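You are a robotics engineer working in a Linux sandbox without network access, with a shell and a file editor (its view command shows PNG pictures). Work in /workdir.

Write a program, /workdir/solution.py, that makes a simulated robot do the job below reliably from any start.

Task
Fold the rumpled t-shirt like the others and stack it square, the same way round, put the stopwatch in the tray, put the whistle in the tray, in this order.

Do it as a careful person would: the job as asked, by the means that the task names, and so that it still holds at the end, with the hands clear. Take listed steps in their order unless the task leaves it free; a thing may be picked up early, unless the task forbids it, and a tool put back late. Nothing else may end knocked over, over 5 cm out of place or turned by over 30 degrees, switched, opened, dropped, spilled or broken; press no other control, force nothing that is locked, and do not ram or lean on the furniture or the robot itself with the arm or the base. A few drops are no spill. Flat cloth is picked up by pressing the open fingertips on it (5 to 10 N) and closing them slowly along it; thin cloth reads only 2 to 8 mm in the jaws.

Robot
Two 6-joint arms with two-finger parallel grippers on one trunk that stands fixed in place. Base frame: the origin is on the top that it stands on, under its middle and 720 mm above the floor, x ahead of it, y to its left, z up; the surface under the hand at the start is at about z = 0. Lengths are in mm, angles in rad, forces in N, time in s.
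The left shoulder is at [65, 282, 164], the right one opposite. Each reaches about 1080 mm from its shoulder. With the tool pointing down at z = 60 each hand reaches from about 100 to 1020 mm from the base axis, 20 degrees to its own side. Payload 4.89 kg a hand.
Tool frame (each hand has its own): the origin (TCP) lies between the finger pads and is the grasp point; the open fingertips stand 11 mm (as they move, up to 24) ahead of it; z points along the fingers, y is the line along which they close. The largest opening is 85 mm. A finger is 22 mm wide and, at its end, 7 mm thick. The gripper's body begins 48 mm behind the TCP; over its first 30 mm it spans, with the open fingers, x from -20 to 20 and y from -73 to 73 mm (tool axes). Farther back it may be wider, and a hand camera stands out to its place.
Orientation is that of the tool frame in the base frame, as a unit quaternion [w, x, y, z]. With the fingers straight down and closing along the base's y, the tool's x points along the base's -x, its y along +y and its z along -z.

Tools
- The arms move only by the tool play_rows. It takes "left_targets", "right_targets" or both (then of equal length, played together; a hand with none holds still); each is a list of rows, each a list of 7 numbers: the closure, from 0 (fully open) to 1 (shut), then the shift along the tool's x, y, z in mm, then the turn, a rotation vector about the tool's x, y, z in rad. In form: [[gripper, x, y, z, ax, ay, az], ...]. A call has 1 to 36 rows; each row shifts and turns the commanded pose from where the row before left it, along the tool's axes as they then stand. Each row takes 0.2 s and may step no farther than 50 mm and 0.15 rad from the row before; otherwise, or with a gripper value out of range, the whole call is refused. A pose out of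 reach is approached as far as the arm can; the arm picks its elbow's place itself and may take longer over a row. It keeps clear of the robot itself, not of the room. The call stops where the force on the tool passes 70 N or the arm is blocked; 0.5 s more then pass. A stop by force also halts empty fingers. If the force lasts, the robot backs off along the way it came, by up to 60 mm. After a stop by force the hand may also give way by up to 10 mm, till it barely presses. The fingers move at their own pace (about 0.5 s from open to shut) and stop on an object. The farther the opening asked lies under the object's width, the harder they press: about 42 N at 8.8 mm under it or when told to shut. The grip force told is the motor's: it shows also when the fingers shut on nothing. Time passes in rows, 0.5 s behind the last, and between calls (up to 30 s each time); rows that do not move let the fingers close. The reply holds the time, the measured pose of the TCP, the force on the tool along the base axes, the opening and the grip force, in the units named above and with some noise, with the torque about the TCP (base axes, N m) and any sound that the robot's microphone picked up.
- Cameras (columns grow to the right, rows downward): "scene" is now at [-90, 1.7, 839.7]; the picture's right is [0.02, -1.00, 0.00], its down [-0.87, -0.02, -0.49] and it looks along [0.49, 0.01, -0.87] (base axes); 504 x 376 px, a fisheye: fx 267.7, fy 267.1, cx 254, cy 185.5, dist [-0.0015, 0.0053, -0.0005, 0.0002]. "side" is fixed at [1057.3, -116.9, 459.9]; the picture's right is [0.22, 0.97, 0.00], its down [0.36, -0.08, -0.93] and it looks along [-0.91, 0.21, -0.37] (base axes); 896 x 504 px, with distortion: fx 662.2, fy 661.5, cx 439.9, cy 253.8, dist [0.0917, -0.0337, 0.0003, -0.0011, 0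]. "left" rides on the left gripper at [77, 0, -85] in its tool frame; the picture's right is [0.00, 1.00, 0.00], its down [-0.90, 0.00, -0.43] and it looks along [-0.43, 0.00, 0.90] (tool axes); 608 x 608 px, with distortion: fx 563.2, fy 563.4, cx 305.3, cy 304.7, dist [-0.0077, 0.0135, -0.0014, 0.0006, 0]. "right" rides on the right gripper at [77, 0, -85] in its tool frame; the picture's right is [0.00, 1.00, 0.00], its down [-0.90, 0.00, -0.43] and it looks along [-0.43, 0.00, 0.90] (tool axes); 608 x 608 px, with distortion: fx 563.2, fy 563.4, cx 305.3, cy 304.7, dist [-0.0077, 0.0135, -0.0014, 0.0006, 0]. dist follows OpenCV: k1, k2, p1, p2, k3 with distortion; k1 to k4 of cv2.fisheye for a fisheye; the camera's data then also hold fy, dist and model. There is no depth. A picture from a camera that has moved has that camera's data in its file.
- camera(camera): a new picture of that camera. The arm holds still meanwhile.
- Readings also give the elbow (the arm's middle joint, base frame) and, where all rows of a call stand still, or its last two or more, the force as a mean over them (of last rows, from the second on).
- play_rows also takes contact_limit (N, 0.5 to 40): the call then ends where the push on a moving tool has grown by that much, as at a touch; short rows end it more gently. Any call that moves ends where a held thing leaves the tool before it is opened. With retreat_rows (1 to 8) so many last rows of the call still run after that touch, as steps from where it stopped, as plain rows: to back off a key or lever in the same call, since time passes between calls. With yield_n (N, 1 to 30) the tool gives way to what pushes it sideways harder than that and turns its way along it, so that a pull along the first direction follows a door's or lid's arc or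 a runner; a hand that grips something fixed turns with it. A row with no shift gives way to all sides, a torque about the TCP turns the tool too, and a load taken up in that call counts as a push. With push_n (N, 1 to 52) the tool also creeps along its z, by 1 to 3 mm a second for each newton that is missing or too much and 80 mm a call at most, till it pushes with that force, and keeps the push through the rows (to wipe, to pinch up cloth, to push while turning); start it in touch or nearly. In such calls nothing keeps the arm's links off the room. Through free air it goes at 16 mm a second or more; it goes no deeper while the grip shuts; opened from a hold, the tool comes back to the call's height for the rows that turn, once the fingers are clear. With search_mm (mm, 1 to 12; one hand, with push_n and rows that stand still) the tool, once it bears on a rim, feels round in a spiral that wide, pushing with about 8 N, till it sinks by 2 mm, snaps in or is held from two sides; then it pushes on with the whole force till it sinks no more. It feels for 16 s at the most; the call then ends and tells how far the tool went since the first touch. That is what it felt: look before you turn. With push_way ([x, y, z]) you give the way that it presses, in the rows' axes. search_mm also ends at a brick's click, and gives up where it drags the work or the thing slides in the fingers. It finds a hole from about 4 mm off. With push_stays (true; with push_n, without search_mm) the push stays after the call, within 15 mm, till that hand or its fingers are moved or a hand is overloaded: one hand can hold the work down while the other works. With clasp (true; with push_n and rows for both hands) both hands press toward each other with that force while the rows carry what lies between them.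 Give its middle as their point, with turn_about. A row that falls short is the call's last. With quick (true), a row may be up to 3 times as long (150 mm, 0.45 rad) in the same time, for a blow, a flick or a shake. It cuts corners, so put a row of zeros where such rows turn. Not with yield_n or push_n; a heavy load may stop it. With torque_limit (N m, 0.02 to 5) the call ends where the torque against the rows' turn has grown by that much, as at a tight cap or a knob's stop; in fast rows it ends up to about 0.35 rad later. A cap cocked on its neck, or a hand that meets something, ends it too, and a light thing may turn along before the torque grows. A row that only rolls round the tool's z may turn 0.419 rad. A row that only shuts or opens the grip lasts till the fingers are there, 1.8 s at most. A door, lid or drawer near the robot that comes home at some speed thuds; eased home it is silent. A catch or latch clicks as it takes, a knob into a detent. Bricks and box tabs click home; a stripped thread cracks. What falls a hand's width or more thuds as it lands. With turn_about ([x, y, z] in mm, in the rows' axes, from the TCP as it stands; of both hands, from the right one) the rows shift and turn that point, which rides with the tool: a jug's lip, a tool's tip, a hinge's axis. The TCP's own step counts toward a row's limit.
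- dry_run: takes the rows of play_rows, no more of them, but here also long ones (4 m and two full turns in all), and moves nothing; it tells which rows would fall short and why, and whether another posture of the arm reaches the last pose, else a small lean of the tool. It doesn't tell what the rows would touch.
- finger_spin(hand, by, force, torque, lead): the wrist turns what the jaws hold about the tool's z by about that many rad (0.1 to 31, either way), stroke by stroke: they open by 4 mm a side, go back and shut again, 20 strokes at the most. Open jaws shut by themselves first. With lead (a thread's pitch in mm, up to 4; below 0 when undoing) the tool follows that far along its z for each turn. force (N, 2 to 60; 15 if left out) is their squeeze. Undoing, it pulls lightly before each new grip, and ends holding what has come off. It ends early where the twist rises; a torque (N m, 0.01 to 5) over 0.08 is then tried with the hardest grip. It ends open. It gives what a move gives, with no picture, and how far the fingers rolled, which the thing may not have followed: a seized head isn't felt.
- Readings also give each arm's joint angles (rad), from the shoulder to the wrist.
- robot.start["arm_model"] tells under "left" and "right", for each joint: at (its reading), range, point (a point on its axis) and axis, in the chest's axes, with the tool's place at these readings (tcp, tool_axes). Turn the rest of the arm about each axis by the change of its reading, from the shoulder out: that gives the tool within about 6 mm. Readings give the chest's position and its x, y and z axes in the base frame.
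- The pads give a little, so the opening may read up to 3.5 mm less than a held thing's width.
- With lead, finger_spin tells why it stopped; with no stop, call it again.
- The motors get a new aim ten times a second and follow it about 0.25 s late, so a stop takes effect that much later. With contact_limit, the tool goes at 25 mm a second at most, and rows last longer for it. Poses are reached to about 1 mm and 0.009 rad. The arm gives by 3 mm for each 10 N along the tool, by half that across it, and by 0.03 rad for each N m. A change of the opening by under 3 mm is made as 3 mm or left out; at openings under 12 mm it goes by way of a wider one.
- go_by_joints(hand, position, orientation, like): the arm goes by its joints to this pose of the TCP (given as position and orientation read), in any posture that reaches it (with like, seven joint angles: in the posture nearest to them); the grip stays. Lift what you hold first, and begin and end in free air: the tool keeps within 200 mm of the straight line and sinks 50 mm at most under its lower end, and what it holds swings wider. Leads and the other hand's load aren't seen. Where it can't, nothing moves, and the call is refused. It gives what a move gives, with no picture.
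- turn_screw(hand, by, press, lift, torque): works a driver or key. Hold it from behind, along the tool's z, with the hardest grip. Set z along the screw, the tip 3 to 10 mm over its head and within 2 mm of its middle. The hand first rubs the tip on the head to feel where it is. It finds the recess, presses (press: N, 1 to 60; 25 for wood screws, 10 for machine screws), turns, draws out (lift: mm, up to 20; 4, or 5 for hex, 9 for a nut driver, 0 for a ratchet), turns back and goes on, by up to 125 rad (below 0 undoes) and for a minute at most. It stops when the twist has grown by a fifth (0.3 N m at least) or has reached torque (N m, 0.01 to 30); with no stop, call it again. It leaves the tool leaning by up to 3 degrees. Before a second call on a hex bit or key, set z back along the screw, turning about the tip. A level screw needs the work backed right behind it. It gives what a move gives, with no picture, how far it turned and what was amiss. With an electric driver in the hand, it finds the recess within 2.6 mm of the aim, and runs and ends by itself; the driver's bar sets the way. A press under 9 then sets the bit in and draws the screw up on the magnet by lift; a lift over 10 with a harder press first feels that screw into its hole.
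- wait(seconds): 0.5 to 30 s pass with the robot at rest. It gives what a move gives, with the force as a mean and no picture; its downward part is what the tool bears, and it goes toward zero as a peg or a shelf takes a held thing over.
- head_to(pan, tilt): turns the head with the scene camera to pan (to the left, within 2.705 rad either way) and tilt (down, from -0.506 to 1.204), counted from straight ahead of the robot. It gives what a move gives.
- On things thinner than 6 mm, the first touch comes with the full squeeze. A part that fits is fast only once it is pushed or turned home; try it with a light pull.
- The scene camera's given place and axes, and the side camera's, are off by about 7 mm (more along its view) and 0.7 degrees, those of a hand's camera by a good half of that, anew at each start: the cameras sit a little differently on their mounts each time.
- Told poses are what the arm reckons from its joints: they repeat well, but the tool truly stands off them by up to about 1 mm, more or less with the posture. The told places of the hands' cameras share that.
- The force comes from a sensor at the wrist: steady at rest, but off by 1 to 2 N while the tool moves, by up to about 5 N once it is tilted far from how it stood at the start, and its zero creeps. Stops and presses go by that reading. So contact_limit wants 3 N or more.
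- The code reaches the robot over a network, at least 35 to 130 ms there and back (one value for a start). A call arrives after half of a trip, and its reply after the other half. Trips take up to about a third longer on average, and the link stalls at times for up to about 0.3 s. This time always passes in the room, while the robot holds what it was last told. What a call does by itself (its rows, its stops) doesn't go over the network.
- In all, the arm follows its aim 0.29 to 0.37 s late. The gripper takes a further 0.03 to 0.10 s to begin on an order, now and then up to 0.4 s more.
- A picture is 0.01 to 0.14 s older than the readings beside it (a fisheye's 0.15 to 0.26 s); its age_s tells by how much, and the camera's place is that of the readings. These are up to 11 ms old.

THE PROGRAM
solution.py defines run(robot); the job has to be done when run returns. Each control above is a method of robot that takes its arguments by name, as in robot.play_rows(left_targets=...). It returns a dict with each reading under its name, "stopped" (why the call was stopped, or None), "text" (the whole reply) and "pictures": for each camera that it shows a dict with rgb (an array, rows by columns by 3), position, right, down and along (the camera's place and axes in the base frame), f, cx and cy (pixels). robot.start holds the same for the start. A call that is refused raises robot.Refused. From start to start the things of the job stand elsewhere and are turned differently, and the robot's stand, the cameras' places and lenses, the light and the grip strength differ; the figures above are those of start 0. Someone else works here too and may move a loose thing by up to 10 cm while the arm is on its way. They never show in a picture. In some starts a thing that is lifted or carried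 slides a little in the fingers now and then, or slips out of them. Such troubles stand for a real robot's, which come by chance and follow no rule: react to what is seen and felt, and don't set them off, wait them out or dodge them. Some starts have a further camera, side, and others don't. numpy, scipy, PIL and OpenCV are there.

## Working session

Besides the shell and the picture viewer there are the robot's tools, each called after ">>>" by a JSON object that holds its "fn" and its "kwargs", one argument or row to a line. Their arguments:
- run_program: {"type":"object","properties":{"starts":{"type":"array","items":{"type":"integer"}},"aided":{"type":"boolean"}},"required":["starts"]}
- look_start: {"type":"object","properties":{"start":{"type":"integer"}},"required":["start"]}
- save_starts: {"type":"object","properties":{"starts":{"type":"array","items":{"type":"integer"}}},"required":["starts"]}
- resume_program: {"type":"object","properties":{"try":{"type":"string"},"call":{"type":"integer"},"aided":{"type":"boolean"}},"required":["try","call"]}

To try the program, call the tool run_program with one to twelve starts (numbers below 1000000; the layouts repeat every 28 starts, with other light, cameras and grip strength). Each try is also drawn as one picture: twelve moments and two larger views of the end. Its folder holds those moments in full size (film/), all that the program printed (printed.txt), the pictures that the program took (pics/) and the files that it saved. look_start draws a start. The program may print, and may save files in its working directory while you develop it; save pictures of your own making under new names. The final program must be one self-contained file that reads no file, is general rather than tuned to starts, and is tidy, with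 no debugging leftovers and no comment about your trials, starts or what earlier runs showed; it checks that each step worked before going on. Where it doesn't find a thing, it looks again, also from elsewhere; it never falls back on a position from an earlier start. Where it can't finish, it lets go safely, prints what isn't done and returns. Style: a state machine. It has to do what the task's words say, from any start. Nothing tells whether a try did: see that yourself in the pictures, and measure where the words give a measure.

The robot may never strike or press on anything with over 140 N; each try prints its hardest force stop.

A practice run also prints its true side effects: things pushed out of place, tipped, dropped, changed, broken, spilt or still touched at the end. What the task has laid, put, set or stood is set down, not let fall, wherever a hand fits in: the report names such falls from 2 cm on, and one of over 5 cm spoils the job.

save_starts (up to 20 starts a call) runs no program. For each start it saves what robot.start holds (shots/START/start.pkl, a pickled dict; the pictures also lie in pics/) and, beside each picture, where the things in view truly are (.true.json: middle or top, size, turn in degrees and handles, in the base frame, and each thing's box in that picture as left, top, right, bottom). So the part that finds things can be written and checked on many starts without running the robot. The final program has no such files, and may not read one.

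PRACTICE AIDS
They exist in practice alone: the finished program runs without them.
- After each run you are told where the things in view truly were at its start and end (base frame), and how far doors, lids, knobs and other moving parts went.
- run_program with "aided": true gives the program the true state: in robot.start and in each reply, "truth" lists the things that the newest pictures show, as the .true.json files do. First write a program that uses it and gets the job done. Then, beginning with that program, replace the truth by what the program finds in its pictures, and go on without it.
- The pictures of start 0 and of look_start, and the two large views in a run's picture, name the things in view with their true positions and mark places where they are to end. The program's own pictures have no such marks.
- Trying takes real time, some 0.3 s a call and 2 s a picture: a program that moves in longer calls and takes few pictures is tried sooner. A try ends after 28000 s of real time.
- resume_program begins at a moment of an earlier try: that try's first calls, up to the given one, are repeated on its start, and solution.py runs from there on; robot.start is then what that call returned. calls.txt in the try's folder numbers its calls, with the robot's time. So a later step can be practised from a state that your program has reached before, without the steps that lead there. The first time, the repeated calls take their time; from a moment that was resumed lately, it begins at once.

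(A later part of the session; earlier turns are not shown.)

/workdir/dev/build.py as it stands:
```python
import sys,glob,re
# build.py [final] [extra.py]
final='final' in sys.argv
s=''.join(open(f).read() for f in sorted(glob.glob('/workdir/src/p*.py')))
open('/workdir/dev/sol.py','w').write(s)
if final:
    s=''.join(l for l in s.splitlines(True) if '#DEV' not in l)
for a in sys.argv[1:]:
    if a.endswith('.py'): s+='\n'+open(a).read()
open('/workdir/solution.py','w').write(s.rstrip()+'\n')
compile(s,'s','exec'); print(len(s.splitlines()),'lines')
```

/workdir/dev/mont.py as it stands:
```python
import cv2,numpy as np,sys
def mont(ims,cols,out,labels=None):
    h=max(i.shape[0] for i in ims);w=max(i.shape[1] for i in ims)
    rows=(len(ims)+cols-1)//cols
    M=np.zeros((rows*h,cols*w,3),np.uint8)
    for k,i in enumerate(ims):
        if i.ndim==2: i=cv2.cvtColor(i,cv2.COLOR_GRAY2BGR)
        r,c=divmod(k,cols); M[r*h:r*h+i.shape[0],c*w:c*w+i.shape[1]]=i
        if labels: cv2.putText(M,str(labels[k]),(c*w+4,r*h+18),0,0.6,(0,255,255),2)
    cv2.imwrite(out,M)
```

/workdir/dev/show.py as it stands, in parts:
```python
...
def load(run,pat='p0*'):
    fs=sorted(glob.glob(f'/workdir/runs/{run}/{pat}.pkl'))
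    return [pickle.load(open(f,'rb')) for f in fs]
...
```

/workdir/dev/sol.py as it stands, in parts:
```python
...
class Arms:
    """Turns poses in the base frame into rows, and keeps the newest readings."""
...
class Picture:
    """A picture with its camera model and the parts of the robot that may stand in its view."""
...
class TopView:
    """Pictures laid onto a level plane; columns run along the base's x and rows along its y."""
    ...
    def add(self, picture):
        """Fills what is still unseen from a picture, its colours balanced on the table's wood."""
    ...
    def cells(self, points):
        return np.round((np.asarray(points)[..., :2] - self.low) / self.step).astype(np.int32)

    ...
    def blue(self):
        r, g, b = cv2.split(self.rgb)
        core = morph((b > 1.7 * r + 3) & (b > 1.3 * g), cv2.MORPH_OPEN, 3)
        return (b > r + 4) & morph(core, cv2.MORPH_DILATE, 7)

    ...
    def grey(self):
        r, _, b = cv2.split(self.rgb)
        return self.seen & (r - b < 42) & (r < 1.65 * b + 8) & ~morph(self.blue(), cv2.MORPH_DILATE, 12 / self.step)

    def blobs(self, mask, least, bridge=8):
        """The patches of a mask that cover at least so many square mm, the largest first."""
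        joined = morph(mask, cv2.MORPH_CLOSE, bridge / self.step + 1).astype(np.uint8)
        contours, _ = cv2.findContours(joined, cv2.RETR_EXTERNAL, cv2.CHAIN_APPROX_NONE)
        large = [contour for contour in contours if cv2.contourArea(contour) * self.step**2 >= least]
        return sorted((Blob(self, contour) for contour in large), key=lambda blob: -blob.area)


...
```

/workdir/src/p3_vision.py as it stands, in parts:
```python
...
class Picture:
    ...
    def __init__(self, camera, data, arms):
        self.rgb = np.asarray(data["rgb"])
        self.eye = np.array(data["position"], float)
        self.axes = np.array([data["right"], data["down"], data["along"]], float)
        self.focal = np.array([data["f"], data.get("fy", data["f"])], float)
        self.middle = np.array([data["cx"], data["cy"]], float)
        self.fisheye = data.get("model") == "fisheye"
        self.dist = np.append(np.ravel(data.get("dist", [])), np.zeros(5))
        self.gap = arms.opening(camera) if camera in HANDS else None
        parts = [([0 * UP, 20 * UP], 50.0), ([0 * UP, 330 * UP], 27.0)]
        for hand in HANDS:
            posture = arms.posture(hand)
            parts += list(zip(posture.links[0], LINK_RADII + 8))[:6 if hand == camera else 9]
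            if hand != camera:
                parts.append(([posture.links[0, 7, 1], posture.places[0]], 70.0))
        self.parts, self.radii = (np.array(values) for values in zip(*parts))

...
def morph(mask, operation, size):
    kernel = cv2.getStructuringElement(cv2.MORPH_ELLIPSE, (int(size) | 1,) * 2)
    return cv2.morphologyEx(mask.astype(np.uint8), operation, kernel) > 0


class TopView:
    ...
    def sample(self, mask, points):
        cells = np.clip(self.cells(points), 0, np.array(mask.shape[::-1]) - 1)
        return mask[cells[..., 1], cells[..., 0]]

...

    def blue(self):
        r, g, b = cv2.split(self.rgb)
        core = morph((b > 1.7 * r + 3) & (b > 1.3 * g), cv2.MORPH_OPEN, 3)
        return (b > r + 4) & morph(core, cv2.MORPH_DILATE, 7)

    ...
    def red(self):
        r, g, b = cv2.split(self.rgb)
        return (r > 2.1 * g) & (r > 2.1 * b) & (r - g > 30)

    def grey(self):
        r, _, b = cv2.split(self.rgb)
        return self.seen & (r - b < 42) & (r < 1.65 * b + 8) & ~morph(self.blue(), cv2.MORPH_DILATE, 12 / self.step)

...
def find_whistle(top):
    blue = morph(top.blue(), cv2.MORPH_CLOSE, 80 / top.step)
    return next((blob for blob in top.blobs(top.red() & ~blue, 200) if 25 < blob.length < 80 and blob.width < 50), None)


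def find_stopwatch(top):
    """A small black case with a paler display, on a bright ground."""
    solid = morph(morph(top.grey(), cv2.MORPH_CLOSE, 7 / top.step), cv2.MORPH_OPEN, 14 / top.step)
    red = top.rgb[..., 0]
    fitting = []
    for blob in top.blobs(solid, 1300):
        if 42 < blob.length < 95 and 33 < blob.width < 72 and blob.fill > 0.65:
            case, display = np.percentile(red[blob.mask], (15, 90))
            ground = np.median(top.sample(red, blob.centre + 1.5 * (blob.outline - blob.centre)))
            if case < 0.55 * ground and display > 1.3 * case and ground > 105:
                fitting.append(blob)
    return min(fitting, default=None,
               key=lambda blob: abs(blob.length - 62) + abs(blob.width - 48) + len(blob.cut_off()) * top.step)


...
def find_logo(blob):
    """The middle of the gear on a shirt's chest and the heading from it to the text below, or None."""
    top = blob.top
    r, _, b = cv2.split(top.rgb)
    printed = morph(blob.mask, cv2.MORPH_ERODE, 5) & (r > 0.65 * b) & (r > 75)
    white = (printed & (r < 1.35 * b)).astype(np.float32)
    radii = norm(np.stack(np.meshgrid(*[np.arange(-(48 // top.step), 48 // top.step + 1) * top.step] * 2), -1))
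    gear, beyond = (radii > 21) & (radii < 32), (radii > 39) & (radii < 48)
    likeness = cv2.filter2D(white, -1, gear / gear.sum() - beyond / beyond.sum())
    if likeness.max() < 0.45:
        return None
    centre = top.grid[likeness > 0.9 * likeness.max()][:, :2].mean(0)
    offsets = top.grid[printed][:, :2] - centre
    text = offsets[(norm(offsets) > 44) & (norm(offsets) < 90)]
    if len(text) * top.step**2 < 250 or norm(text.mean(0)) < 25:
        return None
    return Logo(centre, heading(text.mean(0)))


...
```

```bash
cd /workdir && cat > /tmp/b.py <<'E'
import sys; sys.path.insert(0,'/workdir/dev')
from sol import *
from mont import mont
class R: pass
ims=[]
f=lambda x:np.clip(x,0,255).astype(np.uint8).transpose(1,0,2)[::-1,::-1,::-1]
for s in (0,5,6,11):
    r=R(); r.start=pickle.load(open(f'shots/{s}/start.pkl','rb'))
    a=Arms(r)
    top=TopView((60,-100),(720,360),3,15).add(Picture('scene',r.start['pictures']['scene'],a))
    m=np.dstack([top.grey()*255,top.blobs(top.blue(),3e4)[0].mask*90,top.blue()*255])
    ims+= [cv2.resize(f(x),None,fx=2.5,fy=2.5,interpolation=0) for x in (top.rgb,m)]
    if s==5:
        c=top.cells([235,47]); print(top.rgb[c[1],c[0]-14:c[0]+14].astype(int).T)
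mont(ims,4,'v/a.png')
E
python3 /tmp/b.py
```

```text
[[150 145 133 110  77  62  61  64  61  84 123 152 159 151 146 147 137 113
   85  80  84  83  78  75  85 114 140 156]
 [115 110 102  80  54  43  47  53  53  78 118 148 155 148 144 145 136 108
   78  72  76  73  68  61  65  88 110 124]
 [ 75  71  62  47  27  25  36  44  42  64 100 127 133 123 119 122 113  89
   64  58  61  60  54  46  44  60  76  84]]
```

View /workdir/v/a.png

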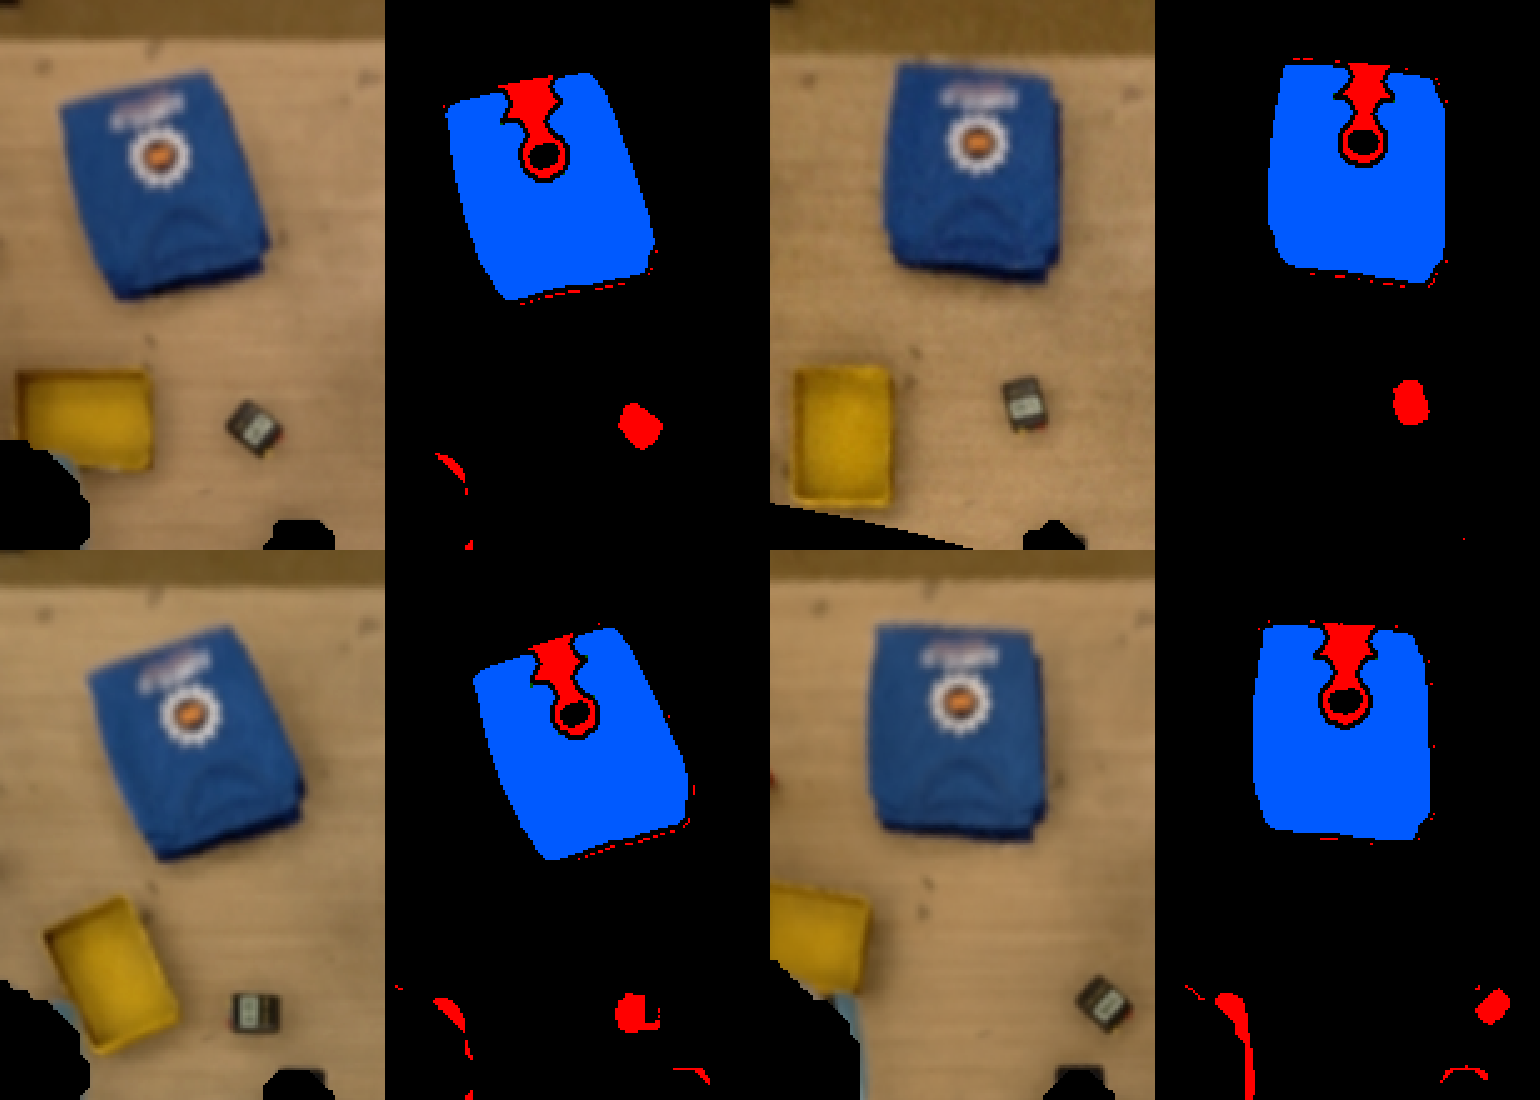

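```bash
cd /workdir && python3 - <<'E'
p='src/p3_vision.py'; s=open(p).read()
s=s.replace("return (b > r + 4) & morph(core, cv2.MORPH_DILATE, 7)","return (b > r + 4) & (self.distance_to(core) < 15)")
s=s.replace("(r < 1.65 * b + 8) & ~morph(self.blue(), cv2.MORPH_DILATE, 12 / self.step)","((r < 1.65 * b + 8) | (r < 60)) & (self.distance_to(self.blue()) > 10)")
s=s.replace("    def blue(self):","""    def distance_to(self, mask):
        return cv2.distanceTransform((~mask).astype(np.uint8), cv2.DIST_L2, 3).astype(float) * self.step

    def blue(self):""")
s=s.replace("case < 0.55 * ground","case < 0.65 * ground")
s=s.replace("""    blue = morph(top.blue(), cv2.MORPH_CLOSE, 80 / top.step)
    return next((blob for blob in top.blobs(top.red() & ~blue, 200) if""","""    red = top.red() & (top.distance_to(top.blue()) > 10)
    return next((blob for blob in top.blobs(red, 200) if""")
s=s.replace("LINK_RADII + 8))","LINK_RADII + 12))")
open(p,'w').write(s)
E
python3 dev/build.py && python3 /tmp/a.py | head -28 | cut -d'|' -f1,2,4
```

```text
641 lines
0 | fold NONE | stop [-0.  3.] 57x44 
1 | fold NONE | stop [ 8. -3.] 59x51 
2 | fold ? 234x215 | stop [-6.  4.] 60x48 
3 | fold NONE | stop [18.  5.] 57x45 
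4 | fold NONE | stop [ 4. -8.] 49x42 
5 | fold NONE | stop [-14.   8.] 55x41 
6 | fold NONE | stop [ 3. -1.] 57x45 
7 | fold NONE | stop [  4. -22.] 63x36 
8 | fold NONE | stop [ 518. -886.] 69x42 
9 | fold NONE | stop [-4. 16.] 63x49 
10 | fold NONE | stop [374.  78.] 54x45 
11 | fold NONE | stop [ 560. -495.] 69x57 
12 | fold NONE | stop [17.  7.] 66x54 
13 | fold NONE | stop [-2.  4.] 63x51 
14 | fold NONE | stop [6. 6.] 60x48 
15 | fold NONE | stop [-0. -8.] 52x45 
16 | fold NONE | stop [15. -4.] 62x46 
17 | fold [-18.   6.] 249x215 a-3 | stop [-19.   4.] 61x48 
18 | fold NONE | stop [ 612. -502.] 84x48 
19 | fold ? 252x210 | stop [-8. -1.] 59x50 
20 | fold NONE | stop [ 7. -4.] 61x47 
21 | fold NONE | stop [-7. -1.] 57x46 
22 | fold [9. 7.] 247x220 a-2 | stop [ 0. -1.] 58x50 
23 | fold NONE | stop [-5.  9.] 61x47 
24 | fold NONE | stop [-10.   2.] 59x46 
25 | fold NONE | stop [ 9. 10.] 55x45 
26 | fold NONE | stop [12. -2.] 65x47 
27 | fold NONE | stop [ 492. -931.] 75x45 
```

```bash
cd /workdir && python3 - <<'E'
p='src/p3_vision.py'; s=open(p).read()
s=s.replace("return (b > r + 4) & (self.distance_to(core) < 15)","near = self.distance_to(core)\n        return self.seen & ((b > 0.92 * r) & (near < 15) | (b > 0.7 * r) & (self.distance_to(near > 40) > 36))")
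s=s.replace("ground = np.median(top.sample(red, blob.centre + 1.5 * (blob.outline - blob.centre)))","ground = np.percentile(top.sample(red * ~solid, blob.centre + 1.6 * (blob.outline - blob.centre)), 35)")
s=s.replace("case < 0.65 * ground and display > 1.3 * case and ground > 105","case < 0.68 * ground and display > 1.4 * case and ground > 95")
s=s.replace("(r < 1.35 * b))","(r < 1.45 * b))")
open(p,'w').write(s)
E
python3 dev/build.py && python3 /tmp/a.py | head -28 | cut -d'|' -f1,2,4
```

```text
642 lines
0 | fold [1. 1.] 255x216 a-3 | stop [-0.  3.] 57x44 
1 | fold [10.  1.] 258x216 a-1 | stop [ 8. -3.] 59x51 
2 | fold ? 234x216 | stop [-6.  4.] 60x48 
3 | fold [22.  6.] 258x219 a-3 | stop [18.  5.] 57x45 
4 | fold [-1. -2.] 254x215 a-2 | stop [ 4. -8.] 49x42 
5 | fold [-16.   9.] 253x219 a-2 | stop [-14.   8.] 55x41 
6 | fold [ 4. -2.] 254x217 a-3 | stop [ 3. -1.] 57x45 
7 | fold ? 252x239 | stop NONE 
8 | fold [ 11. -11.] 254x217 a-2 | stop [527. -14.] 57x51 
9 | fold [-0. 26.] 263x227 a-1 | stop [-4. 16.] 63x49 
10 | fold [12.  6.] 258x220 a-4 | stop [10.  8.] 54x42 
11 | fold [11. -9.] 258x213 a0 | stop NONE 
12 | fold [17.  6.] 263x217 a-1 | stop [17.  7.] 66x54 
13 | fold NONE | stop [-2.  4.] 63x51 
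14 | fold [9. 8.] 264x219 a1 | stop [6. 6.] 60x48 
15 | fold [ 4. -8.] 255x213 a-1 | stop [-0. -8.] 52x45 
16 | fold NONE | stop [15. -4.] 62x46 
17 | fold [-18.   6.] 253x218 a-3 | stop [-19.   4.] 61x48 
18 | fold [8. 6.] 260x221 a-3 | stop NONE 
19 | fold ? 255x213 | stop [-8. -1.] 59x50 
20 | fold [ 3. -7.] 251x217 a-3 | stop [ 7. -4.] 61x47 
21 | fold [-6. -4.] 253x222 a-4 | stop [-7. -1.] 57x46 
22 | fold [8. 7.] 252x220 a-1 | stop [ 0. -1.] 58x50 
23 | fold [-6.  4.] 259x212 a-1 | stop [-5.  9.] 61x47 
24 | fold [-7. -3.] 249x216 a-5 | stop [-10.   2.] 59x46 
25 | fold [ 3. 11.] 249x213 a-3 | stop [ 9. 10.] 55x45 
26 | fold [11.  3.] 264x218 a1 | stop [12. -2.] 65x47 
27 | fold [10.  6.] 255x215 a-3 | stop [ 492. -931.] 75x45 
```

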